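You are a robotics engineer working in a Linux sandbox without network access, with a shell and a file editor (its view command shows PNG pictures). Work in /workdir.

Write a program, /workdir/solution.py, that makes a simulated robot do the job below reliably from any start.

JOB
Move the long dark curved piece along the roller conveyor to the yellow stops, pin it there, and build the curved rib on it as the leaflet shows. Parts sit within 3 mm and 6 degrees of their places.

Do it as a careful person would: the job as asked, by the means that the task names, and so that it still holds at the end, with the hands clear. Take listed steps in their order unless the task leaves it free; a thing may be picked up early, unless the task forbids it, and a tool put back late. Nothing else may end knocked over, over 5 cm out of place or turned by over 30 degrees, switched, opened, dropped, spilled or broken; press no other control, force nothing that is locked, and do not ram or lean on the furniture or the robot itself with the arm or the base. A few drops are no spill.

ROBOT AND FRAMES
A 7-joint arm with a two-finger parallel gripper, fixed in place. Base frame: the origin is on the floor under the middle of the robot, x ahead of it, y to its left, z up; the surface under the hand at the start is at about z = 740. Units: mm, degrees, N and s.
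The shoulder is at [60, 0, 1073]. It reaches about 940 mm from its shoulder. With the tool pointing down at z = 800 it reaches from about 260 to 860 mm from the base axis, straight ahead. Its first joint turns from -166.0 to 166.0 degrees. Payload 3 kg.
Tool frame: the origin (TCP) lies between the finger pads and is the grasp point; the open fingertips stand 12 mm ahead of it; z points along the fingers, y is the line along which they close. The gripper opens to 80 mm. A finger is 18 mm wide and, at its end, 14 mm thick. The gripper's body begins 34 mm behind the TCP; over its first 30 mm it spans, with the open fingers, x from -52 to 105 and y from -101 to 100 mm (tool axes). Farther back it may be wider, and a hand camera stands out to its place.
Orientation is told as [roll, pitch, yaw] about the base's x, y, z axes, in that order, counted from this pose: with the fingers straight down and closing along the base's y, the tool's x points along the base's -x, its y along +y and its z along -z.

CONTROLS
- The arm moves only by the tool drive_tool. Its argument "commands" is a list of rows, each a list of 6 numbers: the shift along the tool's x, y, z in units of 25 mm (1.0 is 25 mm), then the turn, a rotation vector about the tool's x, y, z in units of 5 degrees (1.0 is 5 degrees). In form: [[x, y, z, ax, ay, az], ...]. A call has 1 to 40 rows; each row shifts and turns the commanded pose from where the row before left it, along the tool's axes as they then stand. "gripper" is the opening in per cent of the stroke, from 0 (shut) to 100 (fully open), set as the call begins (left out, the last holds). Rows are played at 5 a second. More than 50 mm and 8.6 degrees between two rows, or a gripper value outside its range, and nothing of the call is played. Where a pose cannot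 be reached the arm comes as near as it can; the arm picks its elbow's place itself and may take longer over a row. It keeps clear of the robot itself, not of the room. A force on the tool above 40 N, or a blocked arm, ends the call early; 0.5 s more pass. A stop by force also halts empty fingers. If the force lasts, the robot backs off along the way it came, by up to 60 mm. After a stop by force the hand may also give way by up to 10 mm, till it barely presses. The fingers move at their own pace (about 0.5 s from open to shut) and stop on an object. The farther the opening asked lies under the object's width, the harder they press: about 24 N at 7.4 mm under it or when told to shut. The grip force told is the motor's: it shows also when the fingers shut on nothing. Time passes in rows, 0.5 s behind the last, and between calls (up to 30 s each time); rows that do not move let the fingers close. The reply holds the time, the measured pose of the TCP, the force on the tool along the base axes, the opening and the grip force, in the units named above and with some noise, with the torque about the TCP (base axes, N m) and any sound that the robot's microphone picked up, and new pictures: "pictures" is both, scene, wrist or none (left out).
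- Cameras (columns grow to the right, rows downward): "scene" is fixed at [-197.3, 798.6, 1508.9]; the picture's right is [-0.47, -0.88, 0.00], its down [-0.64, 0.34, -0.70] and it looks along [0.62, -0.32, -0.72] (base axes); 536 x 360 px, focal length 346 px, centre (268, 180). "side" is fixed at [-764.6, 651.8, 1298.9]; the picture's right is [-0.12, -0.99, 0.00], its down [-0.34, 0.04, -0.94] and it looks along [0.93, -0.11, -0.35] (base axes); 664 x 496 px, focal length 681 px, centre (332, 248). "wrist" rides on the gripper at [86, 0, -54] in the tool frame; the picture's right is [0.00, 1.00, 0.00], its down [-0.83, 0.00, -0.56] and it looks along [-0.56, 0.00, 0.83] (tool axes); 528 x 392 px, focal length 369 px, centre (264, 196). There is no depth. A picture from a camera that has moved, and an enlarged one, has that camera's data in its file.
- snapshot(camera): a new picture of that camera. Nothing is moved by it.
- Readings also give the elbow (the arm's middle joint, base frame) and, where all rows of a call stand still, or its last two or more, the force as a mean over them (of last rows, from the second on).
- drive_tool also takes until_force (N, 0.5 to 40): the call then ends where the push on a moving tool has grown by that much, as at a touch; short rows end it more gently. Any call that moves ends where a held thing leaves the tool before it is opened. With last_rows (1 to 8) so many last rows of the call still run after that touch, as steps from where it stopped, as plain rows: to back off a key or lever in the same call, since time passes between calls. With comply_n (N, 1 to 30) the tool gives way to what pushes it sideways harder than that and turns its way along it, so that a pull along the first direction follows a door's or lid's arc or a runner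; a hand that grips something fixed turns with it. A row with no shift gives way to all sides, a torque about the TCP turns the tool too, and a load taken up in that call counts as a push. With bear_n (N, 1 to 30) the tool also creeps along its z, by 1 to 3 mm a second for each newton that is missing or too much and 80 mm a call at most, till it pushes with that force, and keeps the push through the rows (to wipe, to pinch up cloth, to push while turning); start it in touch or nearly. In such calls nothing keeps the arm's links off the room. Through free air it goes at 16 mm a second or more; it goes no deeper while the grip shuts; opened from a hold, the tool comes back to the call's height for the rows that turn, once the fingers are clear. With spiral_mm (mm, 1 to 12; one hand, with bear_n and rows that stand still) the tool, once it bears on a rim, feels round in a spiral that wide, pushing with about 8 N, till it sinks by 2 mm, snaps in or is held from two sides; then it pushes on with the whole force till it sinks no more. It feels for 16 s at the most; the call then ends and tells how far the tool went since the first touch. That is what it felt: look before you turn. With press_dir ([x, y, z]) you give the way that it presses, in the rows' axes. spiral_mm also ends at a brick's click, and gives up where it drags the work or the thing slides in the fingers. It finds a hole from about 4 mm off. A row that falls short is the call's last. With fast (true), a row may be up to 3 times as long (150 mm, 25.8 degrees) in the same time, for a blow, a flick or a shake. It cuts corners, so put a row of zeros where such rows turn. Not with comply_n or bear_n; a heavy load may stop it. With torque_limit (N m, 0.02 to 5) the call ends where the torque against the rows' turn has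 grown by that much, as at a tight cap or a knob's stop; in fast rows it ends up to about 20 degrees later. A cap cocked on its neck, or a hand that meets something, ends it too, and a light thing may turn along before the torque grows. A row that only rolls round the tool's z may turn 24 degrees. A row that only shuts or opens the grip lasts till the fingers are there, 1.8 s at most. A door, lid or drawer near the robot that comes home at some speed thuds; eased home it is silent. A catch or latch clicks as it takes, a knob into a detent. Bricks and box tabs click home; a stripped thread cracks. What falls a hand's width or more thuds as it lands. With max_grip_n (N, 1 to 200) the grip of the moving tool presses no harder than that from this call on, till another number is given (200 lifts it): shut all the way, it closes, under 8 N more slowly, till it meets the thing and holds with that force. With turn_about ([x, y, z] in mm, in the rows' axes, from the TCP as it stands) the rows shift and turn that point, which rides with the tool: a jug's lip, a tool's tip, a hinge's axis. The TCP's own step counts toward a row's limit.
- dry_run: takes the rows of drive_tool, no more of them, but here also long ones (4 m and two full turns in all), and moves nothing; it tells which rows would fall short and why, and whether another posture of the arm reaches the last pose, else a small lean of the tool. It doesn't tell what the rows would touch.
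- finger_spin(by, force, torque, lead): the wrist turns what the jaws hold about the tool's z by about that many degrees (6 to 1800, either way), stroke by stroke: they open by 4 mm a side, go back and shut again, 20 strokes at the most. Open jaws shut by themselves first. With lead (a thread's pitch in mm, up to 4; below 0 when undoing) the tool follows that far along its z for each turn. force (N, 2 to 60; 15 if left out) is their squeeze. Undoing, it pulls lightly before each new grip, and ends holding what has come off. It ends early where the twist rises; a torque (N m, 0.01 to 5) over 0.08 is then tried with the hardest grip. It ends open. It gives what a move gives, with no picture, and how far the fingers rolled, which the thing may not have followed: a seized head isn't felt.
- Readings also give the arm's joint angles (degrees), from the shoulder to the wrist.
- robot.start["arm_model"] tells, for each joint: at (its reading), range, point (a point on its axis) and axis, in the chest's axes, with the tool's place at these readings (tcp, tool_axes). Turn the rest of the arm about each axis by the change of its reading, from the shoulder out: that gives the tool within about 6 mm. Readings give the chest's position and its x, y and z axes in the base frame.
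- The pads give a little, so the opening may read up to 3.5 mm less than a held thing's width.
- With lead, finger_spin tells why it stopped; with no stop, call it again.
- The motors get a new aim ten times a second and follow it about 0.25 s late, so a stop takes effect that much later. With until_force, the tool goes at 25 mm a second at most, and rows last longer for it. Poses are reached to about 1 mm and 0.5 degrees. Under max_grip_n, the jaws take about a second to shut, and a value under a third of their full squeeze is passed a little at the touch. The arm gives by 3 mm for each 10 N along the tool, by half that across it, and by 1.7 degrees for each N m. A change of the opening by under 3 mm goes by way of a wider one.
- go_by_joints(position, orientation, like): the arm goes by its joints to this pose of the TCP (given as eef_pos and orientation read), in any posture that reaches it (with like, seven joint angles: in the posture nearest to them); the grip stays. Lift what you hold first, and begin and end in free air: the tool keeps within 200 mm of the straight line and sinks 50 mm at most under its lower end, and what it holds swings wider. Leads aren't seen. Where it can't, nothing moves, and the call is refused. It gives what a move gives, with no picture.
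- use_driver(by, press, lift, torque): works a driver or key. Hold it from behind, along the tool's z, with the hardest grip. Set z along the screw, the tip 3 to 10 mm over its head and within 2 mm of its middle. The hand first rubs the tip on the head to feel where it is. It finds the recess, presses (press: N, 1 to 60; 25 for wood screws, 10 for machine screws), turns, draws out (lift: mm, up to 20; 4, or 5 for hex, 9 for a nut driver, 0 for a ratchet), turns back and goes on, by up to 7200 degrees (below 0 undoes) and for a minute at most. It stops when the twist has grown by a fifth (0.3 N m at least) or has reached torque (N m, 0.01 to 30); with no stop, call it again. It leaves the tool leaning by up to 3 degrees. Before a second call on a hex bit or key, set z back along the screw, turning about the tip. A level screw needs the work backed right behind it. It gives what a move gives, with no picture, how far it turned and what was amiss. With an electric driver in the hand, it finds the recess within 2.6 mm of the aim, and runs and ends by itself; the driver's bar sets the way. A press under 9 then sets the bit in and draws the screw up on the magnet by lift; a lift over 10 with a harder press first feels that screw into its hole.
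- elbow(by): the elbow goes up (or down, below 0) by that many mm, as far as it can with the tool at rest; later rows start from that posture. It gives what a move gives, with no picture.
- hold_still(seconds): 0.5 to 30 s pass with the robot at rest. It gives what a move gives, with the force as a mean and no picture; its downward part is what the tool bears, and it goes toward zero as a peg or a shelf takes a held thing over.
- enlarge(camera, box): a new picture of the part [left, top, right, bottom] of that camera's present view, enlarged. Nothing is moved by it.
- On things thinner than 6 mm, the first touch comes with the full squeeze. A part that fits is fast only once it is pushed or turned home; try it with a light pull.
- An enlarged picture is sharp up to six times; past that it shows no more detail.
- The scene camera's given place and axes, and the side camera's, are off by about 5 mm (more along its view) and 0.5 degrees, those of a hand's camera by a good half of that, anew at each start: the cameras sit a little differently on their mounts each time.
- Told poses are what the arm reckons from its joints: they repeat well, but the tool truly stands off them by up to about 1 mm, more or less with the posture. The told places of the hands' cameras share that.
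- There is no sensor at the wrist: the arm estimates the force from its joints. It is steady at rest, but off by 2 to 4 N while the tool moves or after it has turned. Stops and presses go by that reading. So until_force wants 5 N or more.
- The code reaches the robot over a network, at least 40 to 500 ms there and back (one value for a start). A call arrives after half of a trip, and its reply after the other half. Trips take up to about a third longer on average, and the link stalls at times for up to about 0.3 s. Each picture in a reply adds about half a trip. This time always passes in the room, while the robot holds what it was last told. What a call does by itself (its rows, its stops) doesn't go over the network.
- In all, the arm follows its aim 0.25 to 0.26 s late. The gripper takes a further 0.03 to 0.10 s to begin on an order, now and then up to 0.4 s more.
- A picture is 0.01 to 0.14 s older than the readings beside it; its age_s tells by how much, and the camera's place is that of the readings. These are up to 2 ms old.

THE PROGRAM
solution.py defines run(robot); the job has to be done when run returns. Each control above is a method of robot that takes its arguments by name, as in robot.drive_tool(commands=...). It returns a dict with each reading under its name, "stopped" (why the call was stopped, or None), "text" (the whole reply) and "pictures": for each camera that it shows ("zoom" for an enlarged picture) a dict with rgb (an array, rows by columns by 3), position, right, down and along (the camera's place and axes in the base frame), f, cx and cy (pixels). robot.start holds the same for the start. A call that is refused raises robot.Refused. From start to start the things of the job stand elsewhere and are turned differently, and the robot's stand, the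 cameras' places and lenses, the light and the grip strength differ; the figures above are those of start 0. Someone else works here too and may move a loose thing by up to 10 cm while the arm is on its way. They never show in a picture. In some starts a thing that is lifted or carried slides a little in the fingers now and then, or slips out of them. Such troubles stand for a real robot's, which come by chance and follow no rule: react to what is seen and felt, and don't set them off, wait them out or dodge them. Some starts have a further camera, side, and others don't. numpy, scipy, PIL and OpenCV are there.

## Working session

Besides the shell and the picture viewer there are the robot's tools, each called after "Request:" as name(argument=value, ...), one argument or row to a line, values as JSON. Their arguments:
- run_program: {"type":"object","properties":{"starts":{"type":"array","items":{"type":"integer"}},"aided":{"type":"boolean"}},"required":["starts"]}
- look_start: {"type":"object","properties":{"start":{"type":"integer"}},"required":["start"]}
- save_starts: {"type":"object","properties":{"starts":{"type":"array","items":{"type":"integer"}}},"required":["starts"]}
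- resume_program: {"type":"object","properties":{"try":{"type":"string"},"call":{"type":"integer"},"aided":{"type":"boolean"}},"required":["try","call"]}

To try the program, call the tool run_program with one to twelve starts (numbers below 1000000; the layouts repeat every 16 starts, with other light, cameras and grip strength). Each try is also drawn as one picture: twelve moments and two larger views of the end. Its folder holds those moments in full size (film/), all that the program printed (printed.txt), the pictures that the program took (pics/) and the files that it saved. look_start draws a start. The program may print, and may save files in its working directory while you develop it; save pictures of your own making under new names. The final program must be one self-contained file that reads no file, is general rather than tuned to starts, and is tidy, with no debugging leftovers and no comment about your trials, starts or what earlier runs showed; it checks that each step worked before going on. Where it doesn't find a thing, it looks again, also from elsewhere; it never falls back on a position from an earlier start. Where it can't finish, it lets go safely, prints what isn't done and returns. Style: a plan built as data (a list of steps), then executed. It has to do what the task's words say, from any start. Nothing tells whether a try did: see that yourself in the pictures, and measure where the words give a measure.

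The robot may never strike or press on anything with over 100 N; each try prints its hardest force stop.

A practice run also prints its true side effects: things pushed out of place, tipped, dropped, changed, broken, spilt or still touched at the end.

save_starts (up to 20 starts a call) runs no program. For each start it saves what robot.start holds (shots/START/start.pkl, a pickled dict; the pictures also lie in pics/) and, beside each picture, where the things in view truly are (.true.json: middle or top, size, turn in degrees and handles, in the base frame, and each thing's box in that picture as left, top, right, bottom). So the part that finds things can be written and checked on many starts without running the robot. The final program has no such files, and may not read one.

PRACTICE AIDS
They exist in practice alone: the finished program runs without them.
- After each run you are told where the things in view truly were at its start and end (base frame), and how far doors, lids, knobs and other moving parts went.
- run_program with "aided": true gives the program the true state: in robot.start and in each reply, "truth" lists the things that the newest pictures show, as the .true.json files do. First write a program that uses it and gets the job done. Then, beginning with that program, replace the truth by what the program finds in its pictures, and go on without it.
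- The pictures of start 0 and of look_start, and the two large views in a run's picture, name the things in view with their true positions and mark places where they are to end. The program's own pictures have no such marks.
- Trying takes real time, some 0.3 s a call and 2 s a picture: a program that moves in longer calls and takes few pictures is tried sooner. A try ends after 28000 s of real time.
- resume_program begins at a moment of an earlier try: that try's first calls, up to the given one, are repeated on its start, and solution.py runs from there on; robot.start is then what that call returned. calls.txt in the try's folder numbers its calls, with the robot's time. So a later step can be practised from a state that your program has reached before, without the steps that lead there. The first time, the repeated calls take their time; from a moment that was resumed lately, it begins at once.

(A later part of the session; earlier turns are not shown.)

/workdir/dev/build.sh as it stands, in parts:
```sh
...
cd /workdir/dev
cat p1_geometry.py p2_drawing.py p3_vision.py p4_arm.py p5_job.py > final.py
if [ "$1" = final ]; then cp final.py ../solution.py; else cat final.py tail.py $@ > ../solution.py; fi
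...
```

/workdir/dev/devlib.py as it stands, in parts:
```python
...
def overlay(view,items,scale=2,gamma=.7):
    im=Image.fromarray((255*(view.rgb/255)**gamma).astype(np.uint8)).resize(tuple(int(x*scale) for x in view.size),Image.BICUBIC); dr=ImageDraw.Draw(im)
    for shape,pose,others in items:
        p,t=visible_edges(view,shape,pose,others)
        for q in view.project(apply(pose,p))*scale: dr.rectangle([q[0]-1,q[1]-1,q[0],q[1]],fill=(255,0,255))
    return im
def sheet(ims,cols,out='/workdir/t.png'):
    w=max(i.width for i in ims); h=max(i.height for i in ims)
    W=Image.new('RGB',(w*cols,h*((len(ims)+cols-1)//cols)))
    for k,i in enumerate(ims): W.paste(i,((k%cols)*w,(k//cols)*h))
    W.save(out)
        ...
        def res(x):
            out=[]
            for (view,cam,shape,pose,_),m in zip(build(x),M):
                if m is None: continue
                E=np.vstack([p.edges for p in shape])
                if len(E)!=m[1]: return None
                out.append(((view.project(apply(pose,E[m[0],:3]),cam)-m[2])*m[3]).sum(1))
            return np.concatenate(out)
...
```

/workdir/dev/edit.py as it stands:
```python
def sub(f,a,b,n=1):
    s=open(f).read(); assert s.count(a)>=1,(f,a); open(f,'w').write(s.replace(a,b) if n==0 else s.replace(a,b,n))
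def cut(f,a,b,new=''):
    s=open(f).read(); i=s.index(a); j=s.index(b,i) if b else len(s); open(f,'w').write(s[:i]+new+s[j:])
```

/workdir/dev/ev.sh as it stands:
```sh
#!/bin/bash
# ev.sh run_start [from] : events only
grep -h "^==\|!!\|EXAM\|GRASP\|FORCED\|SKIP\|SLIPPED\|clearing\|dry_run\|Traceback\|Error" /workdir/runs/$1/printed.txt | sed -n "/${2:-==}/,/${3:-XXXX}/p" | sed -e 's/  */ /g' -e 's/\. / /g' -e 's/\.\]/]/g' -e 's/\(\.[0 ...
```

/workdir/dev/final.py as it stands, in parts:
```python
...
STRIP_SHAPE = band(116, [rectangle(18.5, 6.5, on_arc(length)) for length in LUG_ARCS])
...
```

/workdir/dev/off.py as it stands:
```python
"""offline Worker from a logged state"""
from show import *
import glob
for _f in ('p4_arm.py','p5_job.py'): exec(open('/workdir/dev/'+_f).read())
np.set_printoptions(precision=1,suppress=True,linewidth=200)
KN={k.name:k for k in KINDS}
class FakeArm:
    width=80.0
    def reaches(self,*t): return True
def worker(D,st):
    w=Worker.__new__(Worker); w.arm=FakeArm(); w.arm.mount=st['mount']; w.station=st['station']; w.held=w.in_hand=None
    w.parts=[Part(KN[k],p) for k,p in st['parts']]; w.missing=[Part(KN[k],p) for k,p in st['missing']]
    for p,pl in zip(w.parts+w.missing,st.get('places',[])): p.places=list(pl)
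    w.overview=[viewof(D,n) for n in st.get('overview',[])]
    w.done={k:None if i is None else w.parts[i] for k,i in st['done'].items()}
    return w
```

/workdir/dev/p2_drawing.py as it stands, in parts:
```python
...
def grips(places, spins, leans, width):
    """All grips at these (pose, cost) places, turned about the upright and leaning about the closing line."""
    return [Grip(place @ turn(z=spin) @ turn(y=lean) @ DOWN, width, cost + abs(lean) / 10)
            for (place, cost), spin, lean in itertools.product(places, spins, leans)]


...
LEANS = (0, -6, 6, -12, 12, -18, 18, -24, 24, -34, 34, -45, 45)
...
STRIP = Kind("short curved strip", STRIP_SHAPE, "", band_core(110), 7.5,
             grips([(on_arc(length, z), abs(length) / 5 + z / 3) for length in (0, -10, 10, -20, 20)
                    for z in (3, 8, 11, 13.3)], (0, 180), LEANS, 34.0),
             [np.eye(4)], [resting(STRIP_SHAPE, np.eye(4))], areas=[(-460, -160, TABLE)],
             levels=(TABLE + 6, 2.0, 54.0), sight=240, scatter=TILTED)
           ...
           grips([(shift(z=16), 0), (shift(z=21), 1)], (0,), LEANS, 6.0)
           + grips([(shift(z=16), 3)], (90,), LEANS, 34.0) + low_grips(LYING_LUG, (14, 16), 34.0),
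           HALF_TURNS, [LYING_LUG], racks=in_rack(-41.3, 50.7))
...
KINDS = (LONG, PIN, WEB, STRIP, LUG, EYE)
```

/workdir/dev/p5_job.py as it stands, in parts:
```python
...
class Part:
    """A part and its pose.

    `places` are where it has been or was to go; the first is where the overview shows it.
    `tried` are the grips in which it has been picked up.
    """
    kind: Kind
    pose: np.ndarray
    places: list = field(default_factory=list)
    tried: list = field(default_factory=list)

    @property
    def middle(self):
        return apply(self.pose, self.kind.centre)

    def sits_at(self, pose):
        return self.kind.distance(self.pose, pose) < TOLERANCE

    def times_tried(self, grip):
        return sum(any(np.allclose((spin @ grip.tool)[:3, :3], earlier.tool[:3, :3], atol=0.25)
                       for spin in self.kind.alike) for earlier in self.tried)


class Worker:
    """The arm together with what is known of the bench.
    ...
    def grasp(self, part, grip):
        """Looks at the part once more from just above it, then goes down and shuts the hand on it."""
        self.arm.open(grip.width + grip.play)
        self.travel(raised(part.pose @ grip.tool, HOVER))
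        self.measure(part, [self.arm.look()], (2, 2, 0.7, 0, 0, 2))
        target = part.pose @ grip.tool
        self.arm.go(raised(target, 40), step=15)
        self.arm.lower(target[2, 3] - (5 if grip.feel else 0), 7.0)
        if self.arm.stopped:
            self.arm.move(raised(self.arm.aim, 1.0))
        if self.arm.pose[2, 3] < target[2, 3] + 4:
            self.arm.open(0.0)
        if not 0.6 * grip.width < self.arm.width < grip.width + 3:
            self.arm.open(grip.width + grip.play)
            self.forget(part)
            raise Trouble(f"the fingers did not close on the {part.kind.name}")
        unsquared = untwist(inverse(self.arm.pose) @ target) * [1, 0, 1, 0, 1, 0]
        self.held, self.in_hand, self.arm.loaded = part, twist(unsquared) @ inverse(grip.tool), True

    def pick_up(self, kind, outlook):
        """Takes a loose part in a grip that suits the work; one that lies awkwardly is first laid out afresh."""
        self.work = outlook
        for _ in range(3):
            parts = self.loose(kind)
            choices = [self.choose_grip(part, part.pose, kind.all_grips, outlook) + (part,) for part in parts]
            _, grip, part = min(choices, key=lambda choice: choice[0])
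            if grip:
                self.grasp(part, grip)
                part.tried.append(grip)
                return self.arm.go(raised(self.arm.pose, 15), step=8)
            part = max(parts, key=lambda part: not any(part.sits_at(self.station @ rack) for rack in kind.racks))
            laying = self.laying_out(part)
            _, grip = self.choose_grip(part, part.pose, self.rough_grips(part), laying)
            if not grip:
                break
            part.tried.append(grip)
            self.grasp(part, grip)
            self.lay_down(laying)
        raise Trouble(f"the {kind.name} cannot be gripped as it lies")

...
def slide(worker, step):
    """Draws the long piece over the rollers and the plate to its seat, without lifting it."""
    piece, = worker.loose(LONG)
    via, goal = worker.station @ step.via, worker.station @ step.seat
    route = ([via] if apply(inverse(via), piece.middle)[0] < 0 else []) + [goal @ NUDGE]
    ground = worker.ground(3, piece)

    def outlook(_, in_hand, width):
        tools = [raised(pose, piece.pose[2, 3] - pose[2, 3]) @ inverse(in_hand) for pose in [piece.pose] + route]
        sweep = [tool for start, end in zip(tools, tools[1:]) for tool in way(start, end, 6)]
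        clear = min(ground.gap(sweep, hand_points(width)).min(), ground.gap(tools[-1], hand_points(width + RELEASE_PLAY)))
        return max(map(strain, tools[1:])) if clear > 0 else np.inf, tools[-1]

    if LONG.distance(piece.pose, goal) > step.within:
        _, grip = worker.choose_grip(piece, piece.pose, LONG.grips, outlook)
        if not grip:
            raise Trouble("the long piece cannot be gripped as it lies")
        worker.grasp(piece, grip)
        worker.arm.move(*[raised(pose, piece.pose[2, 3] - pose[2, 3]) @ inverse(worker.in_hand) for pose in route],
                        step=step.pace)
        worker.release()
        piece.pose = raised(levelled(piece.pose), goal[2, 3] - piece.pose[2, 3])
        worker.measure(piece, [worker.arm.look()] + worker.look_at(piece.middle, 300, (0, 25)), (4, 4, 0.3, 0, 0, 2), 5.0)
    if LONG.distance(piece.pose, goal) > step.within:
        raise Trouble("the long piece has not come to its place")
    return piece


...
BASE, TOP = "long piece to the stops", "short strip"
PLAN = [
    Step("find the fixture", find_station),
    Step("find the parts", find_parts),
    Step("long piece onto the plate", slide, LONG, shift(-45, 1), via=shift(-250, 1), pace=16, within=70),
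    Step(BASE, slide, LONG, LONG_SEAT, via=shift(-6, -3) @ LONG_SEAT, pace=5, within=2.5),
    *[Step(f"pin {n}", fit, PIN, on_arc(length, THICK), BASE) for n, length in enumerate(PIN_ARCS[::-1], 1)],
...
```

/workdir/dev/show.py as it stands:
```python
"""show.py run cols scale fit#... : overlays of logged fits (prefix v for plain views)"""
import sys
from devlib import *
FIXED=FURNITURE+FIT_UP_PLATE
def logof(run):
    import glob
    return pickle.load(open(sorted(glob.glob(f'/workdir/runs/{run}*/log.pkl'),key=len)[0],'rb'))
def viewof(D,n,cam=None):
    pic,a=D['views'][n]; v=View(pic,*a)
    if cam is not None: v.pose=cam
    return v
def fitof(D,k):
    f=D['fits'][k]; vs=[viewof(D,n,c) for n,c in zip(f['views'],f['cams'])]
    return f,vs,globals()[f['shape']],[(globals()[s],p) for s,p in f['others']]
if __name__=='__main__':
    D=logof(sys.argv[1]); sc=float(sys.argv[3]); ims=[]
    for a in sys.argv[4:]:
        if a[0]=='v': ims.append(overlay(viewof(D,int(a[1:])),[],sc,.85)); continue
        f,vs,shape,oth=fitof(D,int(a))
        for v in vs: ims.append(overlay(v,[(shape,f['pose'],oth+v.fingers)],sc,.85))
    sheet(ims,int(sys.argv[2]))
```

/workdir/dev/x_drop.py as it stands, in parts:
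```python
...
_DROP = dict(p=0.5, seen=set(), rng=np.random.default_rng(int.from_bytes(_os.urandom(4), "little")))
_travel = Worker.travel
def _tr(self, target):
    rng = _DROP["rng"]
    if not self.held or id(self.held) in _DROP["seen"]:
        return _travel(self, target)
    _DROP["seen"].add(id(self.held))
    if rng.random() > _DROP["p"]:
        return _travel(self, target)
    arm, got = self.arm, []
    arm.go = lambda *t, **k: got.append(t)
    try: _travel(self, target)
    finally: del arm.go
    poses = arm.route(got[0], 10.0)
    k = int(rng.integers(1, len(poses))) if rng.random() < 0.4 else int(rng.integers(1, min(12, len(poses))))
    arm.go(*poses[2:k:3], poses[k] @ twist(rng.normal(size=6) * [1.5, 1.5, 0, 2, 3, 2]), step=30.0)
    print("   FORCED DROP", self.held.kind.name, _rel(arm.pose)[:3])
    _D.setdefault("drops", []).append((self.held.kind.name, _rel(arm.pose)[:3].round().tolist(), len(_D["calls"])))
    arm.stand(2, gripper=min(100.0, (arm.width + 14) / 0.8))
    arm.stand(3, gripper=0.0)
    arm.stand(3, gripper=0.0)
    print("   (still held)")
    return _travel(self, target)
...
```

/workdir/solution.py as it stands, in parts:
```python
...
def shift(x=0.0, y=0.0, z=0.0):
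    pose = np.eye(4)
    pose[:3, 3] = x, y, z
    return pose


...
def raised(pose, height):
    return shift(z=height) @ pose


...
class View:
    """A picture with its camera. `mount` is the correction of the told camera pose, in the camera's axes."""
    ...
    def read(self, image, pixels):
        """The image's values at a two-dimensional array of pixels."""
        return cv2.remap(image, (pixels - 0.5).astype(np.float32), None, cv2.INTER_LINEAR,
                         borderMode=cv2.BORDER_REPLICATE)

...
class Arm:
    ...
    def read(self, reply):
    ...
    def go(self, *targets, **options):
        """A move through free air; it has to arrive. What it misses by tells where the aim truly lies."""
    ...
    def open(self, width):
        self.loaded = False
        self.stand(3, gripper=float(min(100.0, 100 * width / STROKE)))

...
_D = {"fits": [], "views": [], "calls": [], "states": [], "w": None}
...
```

Request:
run_program(
  starts=[9,7],
  aided=true,
)

```text
start 9: the program ran to its end; ended at 1315 s after 921 calls; force stops 0; side effects: none; picture: runs/028_start9/film.png
truly, at the start (base frame, mm): long dark curved piece middle [433.0, 695.0, 792.0], turned -45.0 degrees; short curved strip middle [311.0, 634.0, 756.0], turned -39.0 degrees; web plate middle [439.0, 466.0, 771.0], turned 45.0 degrees; web plate middle [472.0, 433.0, 771.0], turned 45.0 degrees; web plate middle [504.0, 401.0, 771.0], turned 45.0 degrees; web plate middle [537.0, 368.0, 771.0], turned 45.0 degrees; fixing lug middle [597.0, 308.0, 764.0], turned 45.0 degrees; lifting eye middle [629.0, 276.0, 773.0], turned 45.0 degrees; fixing lug middle [662.0, 243.0, 764.0], turned 45.0 degrees; locating pin middle [586.0, 447.0, 768.0],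 turned -127.0 degrees; locating pin middle [701.0, 92.0, 764.0], turned -97.0 degrees
truly, at the end (base frame, mm): long dark curved piece middle [747.0, 399.0, 792.0], turned -45.0 degrees; short curved strip middle [753.0, 405.0, 840.0], turned -45.0 degrees; web plate middle [735.0, 432.0, 816.0], turned 49.0 degrees; web plate middle [684.0, 471.0, 816.0], turned -123.0 degrees; web plate middle [780.0, 387.0, 816.0], turned -139.0 degrees; web plate middle [819.0, 336.0, 816.0], turned 33.0 degrees; fixing lug middle [800.0, 362.0, 857.0], turned -53.0 degrees; lifting eye middle [758.0, 411.0, 866.0], turned 134.0 degrees; fixing lug middle [710.0, 452.0, 857.0], turned -37.0 degrees; locating pin middle [631.0, 500.0, 800.0], turned 63.0 degrees; locating pin middle [847.0, 284.0, 800.0], turned -118.0 degrees; conveyor roller middle [591.0, 555.0, 776.0], turned to 1457.0 degrees (shut 0.0, open 360.0); conveyor roller middle [562.0, 583.0, 776.0], turned to 858.1 degrees (shut 0.0, open 360.0); conveyor roller middle [534.0, 612.0, 776.0], turned to 793.4 degrees (shut 0.0, open 360.0); curved rib leaflet middle [853.0, 709.0, 873.0], turned -46.0 degrees
truly, parts that move: conveyor roller turns from 0 (shut) to 360 (open) degrees: 0 at the start, 0 to 1457 on the way, 1457 at the end; conveyor roller turns from 0 (shut) to 360 (open) degrees: 0 at the start, -0.5 to 858.1 on the way, 858.1 at the end; conveyor roller turns from 0 (shut) to 360 (open) degrees: 0 at the start, -0.3 to 793.4 on the way, 793.4 at the end; conveyor roller turns from 0 (shut) to 360 (open) degrees: 0 at the start, 0 to 1457 on the way, 1457 at the end; conveyor roller turns from 0 (shut) to 360 (open) degrees: -0 at the start, -0.5 to 766.1 on the way, 766.1 at the end; conveyor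 roller turns from 0 (shut) to 360 (open) degrees: -0 at the start, -0.4 to 759.4 on the way, 759.4 at the end; conveyor roller turns from 0 (shut) to 360 (open) degrees: -0 at the start, -0 to 288.8 on the way, 288.8 at the end; conveyor roller turns from 0 (shut) to 360 (open) degrees: -0 at the start, -0 to 124 on the way, 124 at the end
  0.4  -0.11 -0.48] moved [-0.01  0.1   0.03  0.2  -0.36 -0.39]
.                                                                                                                                                                                                                                                                                                                                                                                                                                                                                                                                                                                                                                                                                                                                                                                                                                                                                                                                                                                                                                                                                                                                                                                                                                                                                                                                                                                                                                                                                                                                                                                                                                                                                                                                                                                                                                                                                                                                                                                                                                                                        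                                                                                                                                                                                                                                                                                                                    .
SLIPS ['pin 1', 'pin 2', 'web 2', 'web 2', 'web 2', 'lug 1', 'lug 1', 'lifting eye'] TROUBLES [] LEFT [] cpu 112 calls 569 views 174

start 7: the program ran to its end; ended at 668 s after 461 calls; force stops 0; side effects: none; picture: runs/028_start7/film.png
truly, at the start (base frame, mm): long dark curved piece middle [257.0, 730.0, 792.0], turned -45.0 degrees; short curved strip middle [94.0, 604.0, 753.0], turned -37.0 degrees; web plate middle [262.0, 501.0, 771.0], turned 45.0 degrees; web plate middle [295.0, 469.0, 771.0], turned 45.0 degrees; web plate middle [327.0, 436.0, 771.0], turned 45.0 degrees; web plate middle [360.0, 404.0, 771.0], turned 45.0 degrees; fixing lug middle [420.0, 344.0, 764.0], turned 45.0 degrees; lifting eye middle [453.0, 311.0, 773.0], turned 45.0 degrees; fixing lug middle [485.0, 279.0, 764.0], turned 45.0 degrees; locating pin middle [668.0, 164.0, 764.0], turned 81.0 degrees; locating pin middle [409.0, 275.0, 764.0], turned 149.0 degrees; conveyor roller middle [414.0, 590.0, 776.0], turned to 0.0 degrees (shut 0.0, open 360.0); conveyor roller middle [385.0, 619.0, 776.0], turned to 0.0 degrees (shut 0.0, open 360.0); conveyor roller middle [357.0, 647.0, 776.0], turned to 0.0 degrees (shut 0.0, open 360.0); conveyor roller middle [329.0, 675.0, 776.0], turned to -0.0 degrees (shut 0.0, open 360.0); conveyor roller middle [301.0, 704.0, 776.0], turned to -0.0 degrees (shut 0.0, open 360.0)
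truly, at the end (base frame, mm): long dark curved piece middle [569.0, 434.0, 792.0], turned -45.0 degrees; short curved strip middle [576.0, 440.0, 840.0], turned -45.0 degrees; web plate middle [641.0, 371.0, 816.0], turned 33.0 degrees; web plate middle [602.0, 422.0, 816.0], turned 41.0 degrees; web plate middle [557.0, 467.0, 816.0], turned 49.0 degrees; web plate middle [506.0, 506.0, 816.0], turned 57.0 degrees; fixing lug middle [623.0, 397.0, 857.0], turned 127.0 degrees; lifting eye middle [581.0, 445.0, 866.0], turned 137.0 degrees; fixing lug middle [533.0, 487.0, 857.0], turned 143.0 degrees; locating pin middle [453.0, 535.0, 800.0], turned 130.0 degrees; locating pin middle [670.0, 319.0, 800.0], turned 129.0 degrees; conveyor roller middle [414.0, 590.0, 776.0], turned to 1288.1 degrees (shut 0.0, open 360.0); conveyor roller middle [385.0, 619.0, 776.0], turned to 610.1 degrees (shut 0.0, open 360.0); conveyor roller middle [357.0, 647.0, 776.0], turned to 678.0 degrees (shut 0.0, open 360.0)
truly, parts that move: conveyor roller turns from 0 (shut) to 360 (open) degrees: 0 at the start, 0 to 1288.1 on the way, 1288.1 at the end; conveyor roller turns from 0 (shut) to 360 (open) degrees: 0 at the start, 0 to 610.1 on the way, 610.1 at the end; conveyor roller turns from 0 (shut) to 360 (open) degrees: 0 at the start, 0 to 678 on the way, 678 at the end; conveyor roller turns from 0 (shut) to 360 (open) degrees: -0 at the start, -0 to 812 on the way, 812 at the end; conveyor roller turns from 0 (shut) to 360 (open) degrees: -0 at the start, -0.5 to 775.8 on the way, 775.8 at the end; conveyor roller turns from 0 (shut) to 360 (open) degrees: 0 at the start, 0 to 1288.1 on the way, 1288.1 at the end; conveyor roller turns from 0 (shut) to 360 (open) degrees: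 -0 at the start, -0 to 195.4 on the way, 195.4 at the end; conveyor roller turns from 0 (shut) to 360 (open) degrees: -0 at the start, -0 to 45.6 on the way, 45.6 at the end
9 EYE_SHAPE v[87, 88, 89] sup 0.89 at [ 0.54 26.42 56.11  0.52 -0.07  1.35] moved [-0.16 -0.29  0.27  0.32 -0.42  1.29]
.                                                                                                                                                                                                                                                                                                                                                                                                                                                                                                                                                                                                                                                                                                                                                                                                                                                                                                                                                                                                                                                                                                                                                                                                                                                                                                                                                                                                                                                                                                                                                                                                                                                                                                                                                                                                                                                                                                                                                                                                                                                                                                                                                                                        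                                                                                                                                                                                                    .
SLIPS ['lug 1', 'lifting eye'] TROUBLES [] LEFT [] cpu 49 calls 303 views 90
```

```bash
cd /workdir/dev; ./ev.sh 028_start9 "== pin 1" | cut -c1-150 | grep -v "^!! trouble: the part has slipped"
```

```text
== pin 1 (call 82, cpu 18)
 GRASP locating pin at [ 186.0 -238.1 -28 -0 -0 44.7] grip [ 0 0 19 5.2 -19.5 29.6] w 19.0 cost 3.0 play 14.0 feel False
 FORCED DROP locating pin [162.2 -47.9 74.5]
 c70 t170 [162.3 -48 74.5] SLIPPED 
== pin 1 (call 95, cpu 20)
 EXAM#4 locating pin guess [164 -44 10] -> [162 -48 18 -0 0 45] tilt 0 sup 0.8 views 1 true err 3.5 tilt 0
 GRASP locating pin at [161.7 -48.0 20 -0 -0 45.1] grip [ 0 0 19 7.8 -18.9 44.5] w 19.0 cost 3.0 play 14.0 feel False
== pin 2 (call 128, cpu 26)
 GRASP locating pin at [-147.0 -69.4 -25 -0 -0 45.2] grip [ 0 0 14 0 -0 45] w 19.0 cost 0.0 play 7.0 feel False
 FORCED DROP locating pin [-148.3 -60.4 65.8]
 c111 t253 [-148.5 -60.2 65.9] SLIPPED 
== pin 2 (call 140, cpu 27)
 EXAM#5 locating pin guess [-144 -100 -38] -> [-146 -82 -38 10 122 -123] tilt 90 sup 0.8 views 3 true err 1.0 tilt 90
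 GRASP locating pin at [-147.3 -81.8 -38.5 90 -0.3 -0.3] grip [ -0 6.5 15.9 -46.7 -46.7 -80.9] w 19.0 cost 7.3 play 7.0 feel True
== web 1 (call 179, cpu 33)
 GRASP web plate at [-126.3 -159.5 -37.3 -0 -0 90 ] grip [ 0 0 24 0 -18 0] w 6.0 cost 4.8 play 14.0 feel False
== web 2 (call 205, cpu 36)
 GRASP web plate at [-172.3 -159.5 -37.3 -0 -0 90 ] grip [ 0 0 24 0 -12 0] w 6.0 cost 4.2 play 14.0 feel False
 FORCED DROP web plate [-108.1 -99.0 46.9]
 c170 t390 [-108.3 -99.2 46.7] SLIPPED 
== web 2 (call 225, cpu 38)
 EXAM#6 web plate guess [-108 -112 -56] -> [-111 -140 -17 -89 -82 -60] tilt 112 sup 0.8 views 3 true err 0.9 tilt 69
 GRASP web plate at [-218.3 -159.5 -37.3 -0 -0 90 ] grip [ 0 0 24 0 -12 0] w 6.0 cost 4.2 play 14.0 feel False
 FORCED DROP web plate [-217.2 -156.8 16.3]
 c200 t451 [-217.2 -156.9 16.3] SLIPPED 
== web 2 (call 264, cpu 44)
 EXAM#7 web plate guess [-232 -104 -56] -> [-228 -85 -41 90 32 35] tilt 93 sup 0.8 views 3 true err 0.7 tilt 87
 GRASP web plate at [-264.3 -159.5 -37.3 -0 -0 90 ] grip [ 0 0 24 0 -12 0] w 6.0 cost 4.2 play 14.0 feel False
 FORCED DROP web plate [-215.7 -130.2 35.7]
 c230 t514 [-215.7 -130.3 35.7] SLIPPED 
== web 2 (call 303, cpu 50)
 EXAM#8 web plate guess [-240 -116 -56] -> [-216 -95 -22 69 -75 63] tilt 94 sup 0.9 views 3 true err 1.4 tilt 85
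 GRASP web plate at [-111.0 -139.9 -17.2 -88.6 -82.0 -60.2] grip [ 0 -0 16 -0 135 -0] w 6.0 cost 7.5 play 14.0 feel False
== web 3 (call 343, cpu 57)
 GRASP web plate at [-216.3 -95.4 -22.5 68.5 -74.7 63.1] grip [ 0 0 24 68.8 -0 166.3 ] w 6.0 cost 7.5 play 14.0 feel False
== web 4 (call 358, cpu 59)
 GRASP web plate at [-228.3 -85.3 -41.4 89.7 32.4 35.2 ] grip [ 3.9 9.7 16.5 -89.8 28.4 22.1] w 53.3 cost 9.7 play 14.0 feel True
 EXAM#9 web plate guess [ 121 -206 -45] -> [ 121 -207 -45 90 -0 -1] tilt 90 sup 0.9 views 1 true err 1.2 tilt 90
 GRASP web plate at [ 120.6 -206.8 -44.7 89.6 -0.0 -0.5] grip [ 0 12.7 29.0 -31.3 31.3 85.9] w 34.0 cost 4.0 play 14.0 feel True
== check the pins and webs (call 434, cpu 67)
== short strip (call 445, cpu 68)
 GRASP short curved strip at [-474.3 -123.0 -36 -0 -0 6.1] grip [ 0 0 8 -18.8 0 179.0] w 34.0 cost 3.9 play 14.0 feel False
== lug 1 (call 460, cpu 69)
 GRASP fixing lug at [ -41.3 -159.5 -37.3 -0 -0 90 ] grip [ 0 0 16 9.4 -9.4 89.6] w 34.0 cost 4.2 play 14.0 feel False
 FORCED DROP fixing lug [ 15.2 -54.5 78.0]
 c352 t804 [ 15.2 -54.5 78.1] SLIPPED 
== lug 1 (call 474, cpu 70)
 EXAM#10 fixing lug guess [ -4 -92 -50] -> [ 14 -86 -43 -69 -60 53] tilt 87 sup 0.9 views 3 true err 0.9 tilt 88
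 GRASP fixing lug at [ 50.7 -159.5 -37.3 -0 -0 90 ] grip [ 0 0 16 -9.4 -9.4 -89.6] w 34.0 cost 4.2 play 14.0 feel False
 FORCED DROP fixing lug [ 51.2 -159.9 15.3]
 c382 t864 [ 51.2 -159.7 15.3] SLIPPED 
== lug 1 (call 508, cpu 75)
 EXAM#11 fixing lug guess [ 100 -172 -50] -> [ 107 -151 -45 89 -16 -16] tilt 90 sup 0.9 views 3 true err 1.3 tilt 90
     14  dry_run: short
 GRASP fixing lug at [ 14.4 -86.1 -42.5 -68.8 -60.4 52.9] grip [ 1.9 -11.9 13.0 91.6 -5.0 18.6] w 41.2 cost 11.4 play 14.0 feel True
 EXAM#12 fixing lug guess [-260 -228 -50] -> [-242 -227 -44 75 -60 -59] tilt 90 sup 0.9 views 3 true err 0.8 tilt 90
 GRASP fixing lug at [-241.8 -227.1 -45 75.0 -59.4 -59.4] grip [ 0 12.7 17.0 -31.3 -31.3 -85.9] w 34.0 cost 4.0 play 14.0 feel True
== lug 2 (call 642, cpu 91)
 GRASP fixing lug at [ 106.9 -151.1 -45 88.9 -16.0 -16.0] grip [ 2.6 10.5 11.1 -88.9 15.9 15.9] w 41.2 cost 8.6 play 14.0 feel True
 EXAM#13 fixing lug guess [-330 -239 -46] -> [-330 -239 -44 -1 127 125] tilt 91 sup 0.9 views 1 true err 0.3 tilt 90
 GRASP fixing lug at [-329.9 -239.4 -45 0.8 126.8 126.8] grip [ 0 12.7 17.0 -31.3 -31.3 -85.9] w 34.0 cost 4.0 play 14.0 feel True
== lifting eye (call 726, cpu 99)
 GRASP lifting eye at [ 4.7 -159.5 -37.3 -0 -0 90 ] grip [ 0 0 24 0 12 0] w 6.0 cost 1.2 play 14.0 feel False
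 FORCED DROP lifting eye [ 2.7 -102.3 57.1]
 c499 t1147 [ 2.9 -102.4 57.2] SLIPPED 
== lifting eye (call 738, cpu 99)
 EXAM#14 lifting eye guess [ 44 -88 -57] -> [ 9 -99 -43 -76 49 -44] tilt 88 sup 0.9 views 3 true err 1.3 tilt 87
     18  dry_run: short
 GRASP lifting eye at [ 9.1 -99.2 -43.2 -75.9 49.1 -43.9 ] grip [ 3.4 -10.2 20.6 9.2 -115.2 118.9] w 58.5 cost 8.6 play 14.0 feel True
 EXAM#15 lifting eye guess [-330 -247 -45] -> [-330 -247 -44 -90 0 0] tilt 90 sup 0.9 views 1 true err 0.2 tilt 90
 GRASP lifting eye at [-329.6 -246.8 -44.1 -90.4 0.4 0.4] grip [ -0 -12.7 23.0 31.3 -31.3 85.9] w 34.0 cost 4.0 play 14.0 feel True
== check the rib (call 911, cpu 111)
```

```bash
cd /workdir/runs; for r in 015* 016* 019* 023* 024*; do echo -n "$r: "; grep -h "^!! \|^SLIPS" $r/printed.txt | grep -v "^SLIPS" | sed 's/!! trouble: //' | cut -c1-48 | sort | uniq -c | sed 's/  */ /g' | tr '\n' ';'; echo; done; ls 028_start7; tail -3 028_start7/calls.txt | cut -c1-200
```

```text
015_start1: 
015_start12:  1 the long curved piece is no longer where it was;
015_start2: 
015_start3: 
015_start8: 
015_start9:  1 the locating pin cannot be gripped where it is;
016_start10:  1 the arm did not arrive (stopped in row 7: the he;
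016_start11: 
016_start12:  2 no short curved strip is to be seen; 1 the lifting eye is not seen in the hand;
016_start13:  3 the locating pin cannot be gripped where it is;
016_start14:  1 the arm did not arrive (stopped in row 11: the h;
016_start15: 
016_start4: 
016_start5:  1 the arm did not arrive (stopped in row 15: the h;
016_start6:  3 the short curved strip cannot be gripped where i;
016_start7: 
016_start9:  1 the long curved piece is not where it was;
019_start10:  4 a fixing lug is nowhere to be seen; 1 the arm did not arrive (stopped in row 7: the he; 2 the arm did not arrive (stopped in row 8: the he;
019_start12:  1 the arm did not arrive (stopped in row 10: the h; 1 the arm did not arrive (stopped in row 8: the he; 1 the web plate cannot be gripped as it lies; 1 the web plate cannot be seated as it is held; 2 the web plate is not where it should be;
019_start13: 
019_start14:  1 the arm did not arrive (stopped in row 13: the h; 2 the arm did not arrive (stopped in row 7: the he; 1 the fixing lug cannot be seated as it is held; 2 the fixing lug is not where it should be;
019_start5:  1 the arm did not arrive (stopped in row 7: the he; 1 the fixing lug does not go in; 1 the locating pin cannot be seated as it is held;
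019_start6: 
019_start9:  1 the fingers did not close on the fixing lug; 1 the long piece has not come to its place;
023_start1: 
024_start2: 
024_start9:  1 the fingers did not close on the fixing lug;
calls.txt
film
film.png
log.pkl
pics
printed.txt
solution.py
459 665.4 s dry_run
460 666.9 s drive_tool
461 667.8 s drive_tool
```

```bash
cd /workdir/dev; for r in 024_start9 019_start9; do grep -B9 -A1 "fingers did not close" ../runs/$r/printed.txt | head -11| sed -e 's/  */ /g' | cut -c1-200; echo; done; grep -B4 "no longer where\|not where it was" ../runs/016_start9/printed.txt ../runs/015_start12/printed.txt -h | sed -e 's/  */ /g' | cut -c1-200 | head -14
```

```text
 GRASP fixing lug at [ -41.3 -159.5 -37.3 -0. -0. 90. ] grip [ 0. 0. 16. 9.42 -9.42 89.64] w 34.0 cost 4.2 play 14.0 feel False
 c213 t467 [ 1.25 25.18 105.09] lean 12.0 yaw 103.9 st 711 w 47.6 f [-0.4 0. 0.3] 
 c214 t469 [ -41.11 -159.47 28.69] lean 12.0 yaw 105.3 st 545 w 47.6 f [-0.3 0.1 1.6] 
 c215 t470 [ -41.11 -159.61 28.59] lean 12.0 yaw 105.3 st 545 w 47.6 f [-0.2 0.1 1.8] 
 fit#69 LUG_SHAPE v[70] sup 0.95 at [ -41.86 -159.84 -37.15 -0. 0. 90.31] moved [-0.64 0.15 0.15 0. 0. 0.31]
 c216 t471 [ -41.61 -160.24 18.59] lean 12.0 yaw 105.3 st 546 w 47.6 f [0. 0.9 0.5] 
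 c217 t476 [ -41.96 -159.32 -22.51] lean 12.0 yaw 105.2 st 552 w 47.6 f [ 0.4 -1.1 0.5] 
 c218 t478 [ -42.03 -158.97 -22.41] lean 11.9 yaw 105.2 st 552 w 43.8 f [4.5 1.8 0.4] 
 c219 t479 [ -42.6 -160.1 -22.21] lean 11.9 yaw 105.2 st 551 w 47.8 f [ 0.4 -0.1 0.6] 
!! trouble: the fingers did not close on the fixing lug
 c220 t481 [ -43.52 -159.75 6.39] lean 11.9 yaw 105.1 st 546 w 47.8 f [-0.4 -0.8 0.7] 

 GRASP fixing lug at [ -41.3 -159.5 -37.3 -0. -0. 90. ] grip [ 0. 3.24 12.3 -0. 0. 89.95] w 34.0 cost 4.0 play 14.0 feel False
 c175 t377 [ 0.08 27.63 105.33] lean 12.1 yaw 104.4 st 713 w 47.8 f [ 0.9 -1.1 -0.4] stops so far: 1, the hardest at 40 N
 c176 t380 [ -44.77 -159.58 24.53] lean 0.1 yaw 104.9 st 532 w 47.8 f [ 0.8 -1.3 1. ] stops so far: 1, the hardest at 40 N
 c177 t380 [ -44.77 -159.58 24.43] lean 0.1 yaw 104.9 st 532 w 47.8 f [ 1. -1.3 1.1] stops so far: 1, the hardest at 40 N
 fit#79 LUG_SHAPE v[51] sup 0.94 at [ -41.33 -159.91 -37.27 0. -0. 89.86] moved [-0.31 -0.27 0.03 -0. -0. -0.14]
 c178 t382 [ -44.27 -160.07 14.83] lean 0.1 yaw 104.9 st 533 w 47.8 f [ 0.9 -0.1 0.3] stops so far: 1, the hardest at 40 N
 c179 t385 [ -44.91 -160.29 -25.17] lean 0.1 yaw 104.9 st 539 w 47.8 f [-0.1 -0.1 -0.1] stops so far: 1, the hardest at 40 N
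 c180 t386 [ -44.91 -159.15 -25.57] lean 0.2 yaw 104.9 st 540 w 43.8 f [ 0.9 1.8 -1.3] stops so far: 1, the hardest at 40 N
 c181 t388 [ -44.91 -159.15 -25.57] lean 0.3 yaw 104.8 st 539 w 47.8 f [ 0.6 -0.2 -0.6] stops so far: 1, the hardest at 40 N
!! trouble: the fingers did not close on the fixing lug
lug 1: the fingers did not close on the fixing lug

 c92 t232 [145.79 -0.72 64.62] lean 45.7 yaw 125.4 st 681 w 18.0 f [-0.9 -0.7 -1.5] 
 c93 t232 [145.65 -0.72 64.62] lean 45.7 yaw 125.4 st 681 w 18.0 f [-1.2 -0.9 -1.4] 
 fit#31 PIN_SHAPE v[33] sup 0.91 at [153.57 -0.43 40.91 -0.41 0.48 -34.66] moved [ 0.2 0.89 1.48 0.03 -0.28 0.13]
 fit#32 LONG_SHAPE v[33] sup 0.64 at [ 0.02 25.44 0.09 -0. -0. 0.07] moved [ 0.35 -0.55 -0.01 0. 0. 0. ]
!! trouble: the long curved piece is not where it was
 c94 t234 [145.65 -0.72 64.62] lean 45.7 yaw 125.4 st 681 w 18.0 f [-1.1 -0.7 -1.3] 
pin 2: the long curved piece is not where it was
 .
TROUBLES ['pin 2: the long curved piece is not where it was'] cpu 63 calls 95 views 35
--
 c19 t56 [-400.86 -70.77 174.75] lean 4.9 yaw 0.2 st 588 w 48.0 f [4.7 1.3 0.4] 
 c20 t59 [-331.98 3.21 63.85] lean 0.1 yaw 63.1 st 648 w 48.0 f [5.8 2.5 0.6] 
 c21 t60 [-332.19 3.28 64.15] lean 0.1 yaw 63.1 st 648 w 48.0 f [6.3 2.5 1. ] 
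 fit#6 LONG_SHAPE v[12] sup 0.20 at [-429.54 14.95 0.24 0. 0. -0.17] moved [ 1.97 0.81 0.18 0. 0. -0.19]
```

```bash
cd /workdir/dev; python3 - <<'E'
from edit import *
sub('p2_drawing.py','grips([(shift(z=16), 3)], (90,), LEANS, 34.0)','grips([(shift(z=19), 3)], (90,), LEANS, 34.0)')
f='p5_job.py'
sub(f,'''                part.tried.append(grip)
                return''','''                return''')
sub(f,'''            part.tried.append(grip)
            self.grasp''','''            self.grasp''')
sub(f,'''        target = part.pose @ grip.tool
        self.arm.go(raised(target, 40)''','''        part.tried.append(grip)
        target = part.pose @ grip.tool
        self.arm.go(raised(target, 40)''')
sub(f,'''has not come to its place")
''','''has not come to its place")
    piece.tried.clear()
''')
sub(f,'the grips in which it has been picked up.','the grips that have been tried on it.')
E
cat > res.py <<'E'
"""res.py run 'step name' [nth] -> x_res.py with the state at that step; prints the call to resume from"""
import sys
from show import *
D=logof(sys.argv[1]); st=[s for n,s in D['states'] if n==sys.argv[2]][int(sys.argv[3]) if len(sys.argv)>3 else 0]
pickle.dump((st,[D['views'][n] for n in st['overview']]),open('/workdir/dev/res.pkl','wb'))
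open('x_res.py','w').write("""
_KINDS={k.name:k for k in KINDS}
_wi0=Worker.__init__
def _wi1(self,robot):
    st,ov=_pk.loads(__import__('zlib').decompress(__import__('base64').b64decode(%r)))
    _D["ncalls"]=st['call']-1
    _wi0(self,robot); self.arm.mount=st['mount']; self.station=st['station']
    self.parts=[Part(_KINDS[k],p) for k,p in st['parts']]; self.missing=[Part(_KINDS[k],p) for k,p in st['missing']]
    for p,pl in zip(self.parts+self.missing,st['places']): p.places=list(pl)
    self.overview=[View(p,*a) for p,a in ov]
    self.done={k:None if i is None else self.parts[i] for k,i in st['done'].items()}
Worker.__init__=_wi1
"""%__import__('base64').b64encode(__import__('zlib').compress(open('/workdir/dev/res.pkl','rb').read())))
print('call',st['call'])
E
cat > x_strip.py <<'E'

# development only: drop the strip several times, stop when it is fitted
_DROP["p"] = 1.0; _DROP["left"] = 3
_tr0 = Worker.travel
def _tr1(self, target):
    if self.held and self.held.kind is STRIP and _DROP["left"] > 0 and _D.get("final"):
        _DROP["left"] -= 1; _DROP["seen"].clear(); _D["final"] = False
        return _tr0(self, target)
    return _travel(self, target)
Worker.travel = _tr1
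_pu0 = Worker.pick_up
def _pu1(self, *a):
    _D["final"] = False; _pu0(self, *a); _D["final"] = True
Worker.pick_up = _pu1
del PLAN[[s.name for s in PLAN].index(TOP) + 1:]
E
python3 res.py 028_start7 "short strip"; sed -i 's/if rng.random() < 0.4 else/if rng.random() < _DROP.get("far", 0.4) else/' x_drop.py; echo '_DROP["far"] = 0.8' >> x_strip.py; ./build.sh x_drop.py x_res.py x_strip.py; ls -la ../solution.py
```

```text
call 189
1536 final.py
-rw-r--r-- 1 agent agent 3520830 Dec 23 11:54 ../solution.py
```

Request:
resume_program(
  try="028_start7",
  call=189,
  aided=true,
)

```text
start 7: the program ran to its end; ended at 662 s after 227 calls; force stops 1, the hardest at 40 N; side effects: none; picture: runs/029_start7/film.png
truly, at the start (base frame, mm): long dark curved piece middle [257.0, 730.0, 792.0], turned -45.0 degrees; short curved strip middle [94.0, 604.0, 753.0], turned -37.0 degrees; web plate middle [262.0, 501.0, 771.0], turned 45.0 degrees; web plate middle [295.0, 469.0, 771.0], turned 45.0 degrees; web plate middle [327.0, 436.0, 771.0], turned 45.0 degrees; web plate middle [360.0, 404.0, 771.0], turned 45.0 degrees; fixing lug middle [420.0, 344.0, 764.0], turned 45.0 degrees; lifting eye middle [453.0, 311.0, 773.0], turned 45.0 degrees; fixing lug middle [485.0, 279.0, 764.0], turned 45.0 degrees; locating pin middle [668.0, 164.0, 764.0], turned 81.0 degrees; locating pin middle [409.0, 275.0, 764.0], turned 149.0 degrees; conveyor roller middle [414.0, 590.0, 776.0], turned to 0.0 degrees (shut 0.0, open 360.0); conveyor roller middle [385.0, 619.0, 776.0], turned to 0.0 degrees (shut 0.0, open 360.0); conveyor roller middle [357.0, 647.0, 776.0], turned to 0.0 degrees (shut 0.0, open 360.0); conveyor roller middle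 [329.0, 675.0, 776.0], turned to -0.0 degrees (shut 0.0, open 360.0); conveyor roller middle [301.0, 704.0, 776.0], turned to -0.0 degrees (shut 0.0, open 360.0)
truly, at the end (base frame, mm): long dark curved piece middle [569.0, 434.0, 792.0], turned -45.0 degrees; short curved strip middle [360.0, 476.0, 750.0], turned -35.0 degrees; web plate middle [641.0, 371.0, 816.0], turned 33.0 degrees; web plate middle [602.0, 422.0, 816.0], turned 41.0 degrees; web plate middle [557.0, 467.0, 816.0], turned 49.0 degrees; web plate middle [506.0, 505.0, 816.0], turned 57.0 degrees; fixing lug middle [420.0, 344.0, 764.0], turned 45.0 degrees; lifting eye middle [453.0, 311.0, 773.0], turned 45.0 degrees; fixing lug middle [485.0, 279.0, 764.0], turned 45.0 degrees; locating pin middle [453.0, 535.0, 800.0], turned 130.0 degrees; locating pin middle [670.0, 319.0, 800.0], turned 129.0 degrees; conveyor roller middle [414.0, 590.0, 776.0], turned to 1288.1 degrees (shut 0.0, open 360.0); conveyor roller middle [385.0, 619.0, 776.0], turned to 611.1 degrees (shut 0.0, open 360.0); conveyor roller middle [357.0, 647.0, 776.0], turned to 678.0 degrees (shut 0.0, open 360.0); conveyor roller middle [329.0, 675.0, 776.0], turned to 812.0 degrees (shut 0.0, open 360.0); conveyor roller middle [301.0, 704.0, 776.0], turned to 775.8 degrees (shut 0.0, open 360.0)
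truly, parts that move: conveyor roller turns from 0 (shut) to 360 (open) degrees: 0 at the start, 0 to 1288.1 on the way, 1288.1 at the end; conveyor roller turns from 0 (shut) to 360 (open) degrees: 0 at the start, 0 to 611.2 on the way, 611.1 at the end; conveyor roller turns from 0 (shut) to 360 (open) degrees: 0 at the start, 0 to 678 on the way, 678 at the end; conveyor roller turns from 0 (shut) to 360 (open) degrees: -0 at the start, -0 to 812 on the way, 812 at the end; conveyor roller turns from 0 (shut) to 360 (open) degrees: -0 at the start, -0.5 to 775.8 on the way, 775.8 at the end; conveyor roller turns from 0 (shut) to 360 (open) degrees: 0 at the start, 0 to 1288.1 on the way, 1288.1 at the end; conveyor roller turns from 0 (shut) to 360 (open) degrees: -0 at the start, -0 to 195.4 on the way, 195.4 at the end; conveyor roller turns from 0 (shut) to 360 (open) degrees: -0 at the start, -0 to 45.6 on the way, 45.6 at the end
trip
.                                                                                                                                                                                                                                                                                                                                                                                                                                                                                                                                                                                                                                                                                                                                                                                                                                                                                                                                                                                                                                                                                                                                                                                                                                                                                                                                                                                                                                                                                               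                                                                                                                                                                                                                                                                                                                                                                                                                                                                                                                                                                                                                                                                                                                                                                                                                                                                                             .
SLIPS ['short strip', 'short strip', 'short strip', 'short strip'] TROUBLES ['short strip: the fingers did not close on the short curved strip'] LEFT ['short strip'] cpu 45 calls 140 views 50
```

```bash
cd /workdir/dev; ./ev.sh 029_start7 | cut -c1-160; grep -n "40 N\|stopped in row.*force" ../runs/029_start7/printed.txt | sed -e 's/  */ /g' | cut -c1-170 | head -8
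```

```text
== short strip (call 189, cpu 1)
 GRASP short curved strip at [-456.3 -198.6 -39.7 1.3 -4.1 8.3] grip [ 0 0 8 0 -0 180] w 34.0 cost 2.7 play 14.0 feel False
 FORCED DROP short curved strip [-449.0 -192.4 9.1]
 c10 t358 [-448.8 -192.3 9.1] SLIPPED 
!! trouble: the part has slipped out of the hand
== short strip (call 201, cpu 1)
 EXAM#0 short curved strip guess [-444 -210 -48] -> [-444 -210 -48 -0 -0 -1] tilt 0 sup 0.9 views 1 true err 0.8 tilt 0
 GRASP short curved strip at [-443.5 -210.0 -48 -0 0 -0.6] grip [ 0 0 13.3 0 -0 180 ] w 34.0 cost 4.4 play 14.0 feel False
 FORCED DROP short curved strip [-181.8 -98.6 63.4]
 c36 t414 [-181.8 -99.1 63.6] SLIPPED 
!! trouble: the part has slipped out of the hand
== short strip (call 229, cpu 6)
 EXAM#1 short curved strip guess [-181 -113 -44] -> [-182 -113 -44 -13 1 3] tilt 13 sup 0.9 views 1 true err 1.0 tilt 13
 GRASP short curved strip at [-181.5 -113.0 -44.0 -13.0 1.2 2.5] grip [-100.0 -38.3 12.3 26.0 -22.4 85.6] w 25.3 cost 17.3 play 14.0 feel True
!! trouble: the fingers did not close on the short curved strip
== short strip (call 273, cpu 15)
 EXAM#2 short curved strip guess [-181 -113 -44] -> [-175 -111 -44 -11 1 0] tilt 11 sup 0.9 views 3 true err 0.4 tilt 11
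 GRASP short curved strip at [-175.4 -110.8 -44.1 -11.1 1.2 0.1] grip [-26.6 -4.5 17.2 6.3 -7.1 44.4] w 61.8 cost 20.1 play 7.0 feel True
 EXAM#3 short curved strip guess [-173 -107 -42] -> [-174 -107 -42 -10 1 14] tilt 10 sup 0.9 views 1 true err 1.0 tilt 10
 GRASP short curved strip at [-173.6 -106.7 -41.9 -10.3 1.2 14.2] grip [-2.5 -3.0 15.7 4.7 -8 45.2] w 66.5 cost 13.6 play 14.0 feel True
 c114 t602 [-174.3 -107.2 7.3] SLIPPED stopped in row 4: th
!! trouble: the part has slipped out of the hand
== short strip (call 369, cpu 34)
 EXAM#4 short curved strip guess [-176 -110 -43] -> [-176 -110 -42 -12 1 12] tilt 12 sup 0.9 views 1 true err 0.7 tilt 12
 GRASP short curved strip at [-175.7 -110.3 -42.3 -11.7 1.1 11.8] grip [-0.7 -2.5 16.3 7.4 -2.7 2.9] w 35.6 cost 15.4 play 7.0 feel True
 c138 t660 [-174.9 -109.3 -1.0] SLIPPED stopped in row 3: th
!! trouble: the part has slipped out of the hand
SKIP short strip
94: c57 t464 [-280.47 -152.02 -20.19] lean 18.4 yaw -24.2 st 428 w 39.5 f [0.6 0.5 0.6] stopped in row 23: the force on the tool changed b 
139: c86 t527 [-201.69 -112.45 -26.89] lean 4.4 yaw -61.0 st 500 w 57.0 f [-0.9 -0.1 1.6] stopped in row 1: the force on the tool passed its 
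142: c89 t541 [ 294.2 -156.36 -31.89] lean 9.4 yaw 79.7 st 539 w 57.0 f [-0.7 -0.4 0.9] stopped in row 21: the force on the tool changed b 
178: c111 t598 [-174.96 -107.51 -27.79] lean 4.2 yaw -42.5 st 495 w 80.1 f [-0.4 0.6 -0.1] stopped in row 24: the force on the tool changed b 
218: c135 t657 [-175.1 -109.91 -26.39] lean 4.0 yaw -87.6 st 497 w 43.0 f [ 0.5 -0.8 0.6] stopped in row 23: the force on the tool changed b 
```

```bash
cd /workdir/dev; python3 - <<'E'
from off import *
D=logof('029_start7')
ims=[]
for k in (1,2,4):
    e=D['exams'][k]; v=viewof(D,e['views'][0]); ims.append(overlay(v,[(STRIP_SHAPE,e['out'][0],[])],1.2,.85))
sheet(ims,3)
E
sed -n 86,97p ../runs/029_start7/printed.txt | sed -e 's/  */ /g' | cut -c1-150;  sed -n 131,145p ../runs/029_start7/printed.txt | sed -e 's/  */ /g' | cut -c1-150
```

```text
 fit#23 STRIP_SHAPE v[18, 22] sup 0.93 at [-181.53 -113.03 -44.09 -13.02 1.28 2.55] moved [-0.49 0.3 -0.45 -0.06 0.19 0.09]
 EXAM#1 short curved strip guess [-181. -113. -44.] -> [-182. -113. -44. -13. 1. 3.] tilt 13 sup 0.93 views 1 true err 1.0 tilt 13
 GRASP short curved strip at [-181.53 -113.03 -44.09 -13.02 1.28 2.55] grip [-100.02 -38.38 12.33 26.07 -22.44 85.68] w 25.3 cost 17.3 play 14.0 feel 
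 c53 t454 [-166.42 -174.75 101.01] lean 5.2 yaw 0.1 st 389 w 39.5 f [ 1.2 1.4 -0.8] 
 c54 t456 [-278.91 -152.16 29.91] lean 18.4 yaw -24.1 st 414 w 39.5 f [ 0.5 0.6 -1.6] 
 c55 t457 [-278.91 -152.31 29.91] lean 18.4 yaw -24.0 st 414 w 39.5 f [ 0.6 1.2 -2. ] 
 fit#24 STRIP_SHAPE v[23] sup 0.96 at [-181.4 -113.03 -43.68 -13.02 1.27 2.62] moved [ 0.1 -0.09 0.41 -0. 0. 0.07]
 c56 t458 [-279.69 -152.38 19.91] lean 18.4 yaw -24.1 st 416 w 39.5 f [ 1. 0.9 -1.7] 
 c57 t464 [-280.47 -152.02 -20.19] lean 18.4 yaw -24.2 st 428 w 39.5 f [0.6 0.5 0.6] stopped in row 23: the force on the tool changed b 
 c58 t465 [-280.47 -152.02 -19.29] lean 18.4 yaw -24.2 st 427 w 39.5 f [0.6 0.4 0.9] 
 c59 t466 [-280.4 -151.95 -19.29] lean 18.4 yaw -24.2 st 427 w 0.0 f [-0.5 0.3 -0.3] 
 c60 t468 [-280.4 -151.95 -19.29] lean 18.4 yaw -24.2 st 427 w 38.8 f [-0.4 0.5 -0.3] 
 EXAM#2 short curved strip guess [-181. -113. -44.] -> [-175. -111. -44. -11. 1. 0.] tilt 11 sup 0.93 views 3 true err 0.4 tilt 11
 GRASP short curved strip at [-175.45 -110.83 -44.14 -11.18 1.23 0.16] grip [-26.65 -4.52 17.22 6.33 -7.1 44.42] w 61.8 cost 20.1 play 7.0 feel True
 c81 t517 [-219.37 -145.53 105.31] lean 0.2 yaw -69.7 st 449 w 68.6 f [ 0.7 1.9 -1. ] 
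 c82 t519 [-202.11 -111.6 24.11] lean 4.0 yaw -60.5 st 492 w 68.6 f [-0.6 2.8 0. ] 
 c83 t520 [-202.11 -111.74 24.31] lean 4.0 yaw -60.5 st 492 w 68.6 f [-0.4 2.8 -0.3] 
 fit#34 STRIP_SHAPE v[33] sup 0.93 at [-175.45 -111.02 -43.96 -11.18 1.22 0.2 ] moved [-0.13 -0.14 0.19 0. -0. 0.04]
 c84 t521 [-201.26 -112.45 14.11] lean 4.0 yaw -60.4 st 492 w 68.6 f [ 0.6 2.8 -0.6] 
 c85 t526 [-201.4 -112.45 -27.19] lean 4.1 yaw -60.5 st 499 w 68.9 f [-0.9 -0.6 3.5] 
 c86 t527 [-201.69 -112.45 -26.89] lean 4.4 yaw -61.0 st 500 w 57.0 f [-0.9 -0.1 1.6] stopped in row 1: the force on the tool passed its 
 c87 t535 [ 295.19 -155.94 9.31] lean 8.9 yaw 79.3 st 533 w 57.0 f [-2.1 -2.8 0.9] 
 c88 t536 [ 294.12 -156.29 5.51] lean 9.4 yaw 79.7 st 533 w 57.0 f [-0.7 -3.3 0.9] 
 c89 t541 [ 294.2 -156.36 -31.89] lean 9.4 yaw 79.7 st 539 w 57.0 f [-0.7 -0.4 0.9] stopped in row 21: the force on the tool changed b 
 c90 t543 [ 294.27 -156.43 -31.59] lean 9.3 yaw 79.7 st 538 w 68.9 f [-2.2 0.2 1.8] 
 c91 t544 [ 294.62 -156.5 17.81] lean 9.4 yaw 79.8 st 531 w 68.9 f [-1.4 -0.4 0.3] 
 c92 t549 [-545.99 -151.45 272.71] lean 17.0 yaw -43.5 st 689 w 68.9 f [-0.6 1.4 0.8] 
```

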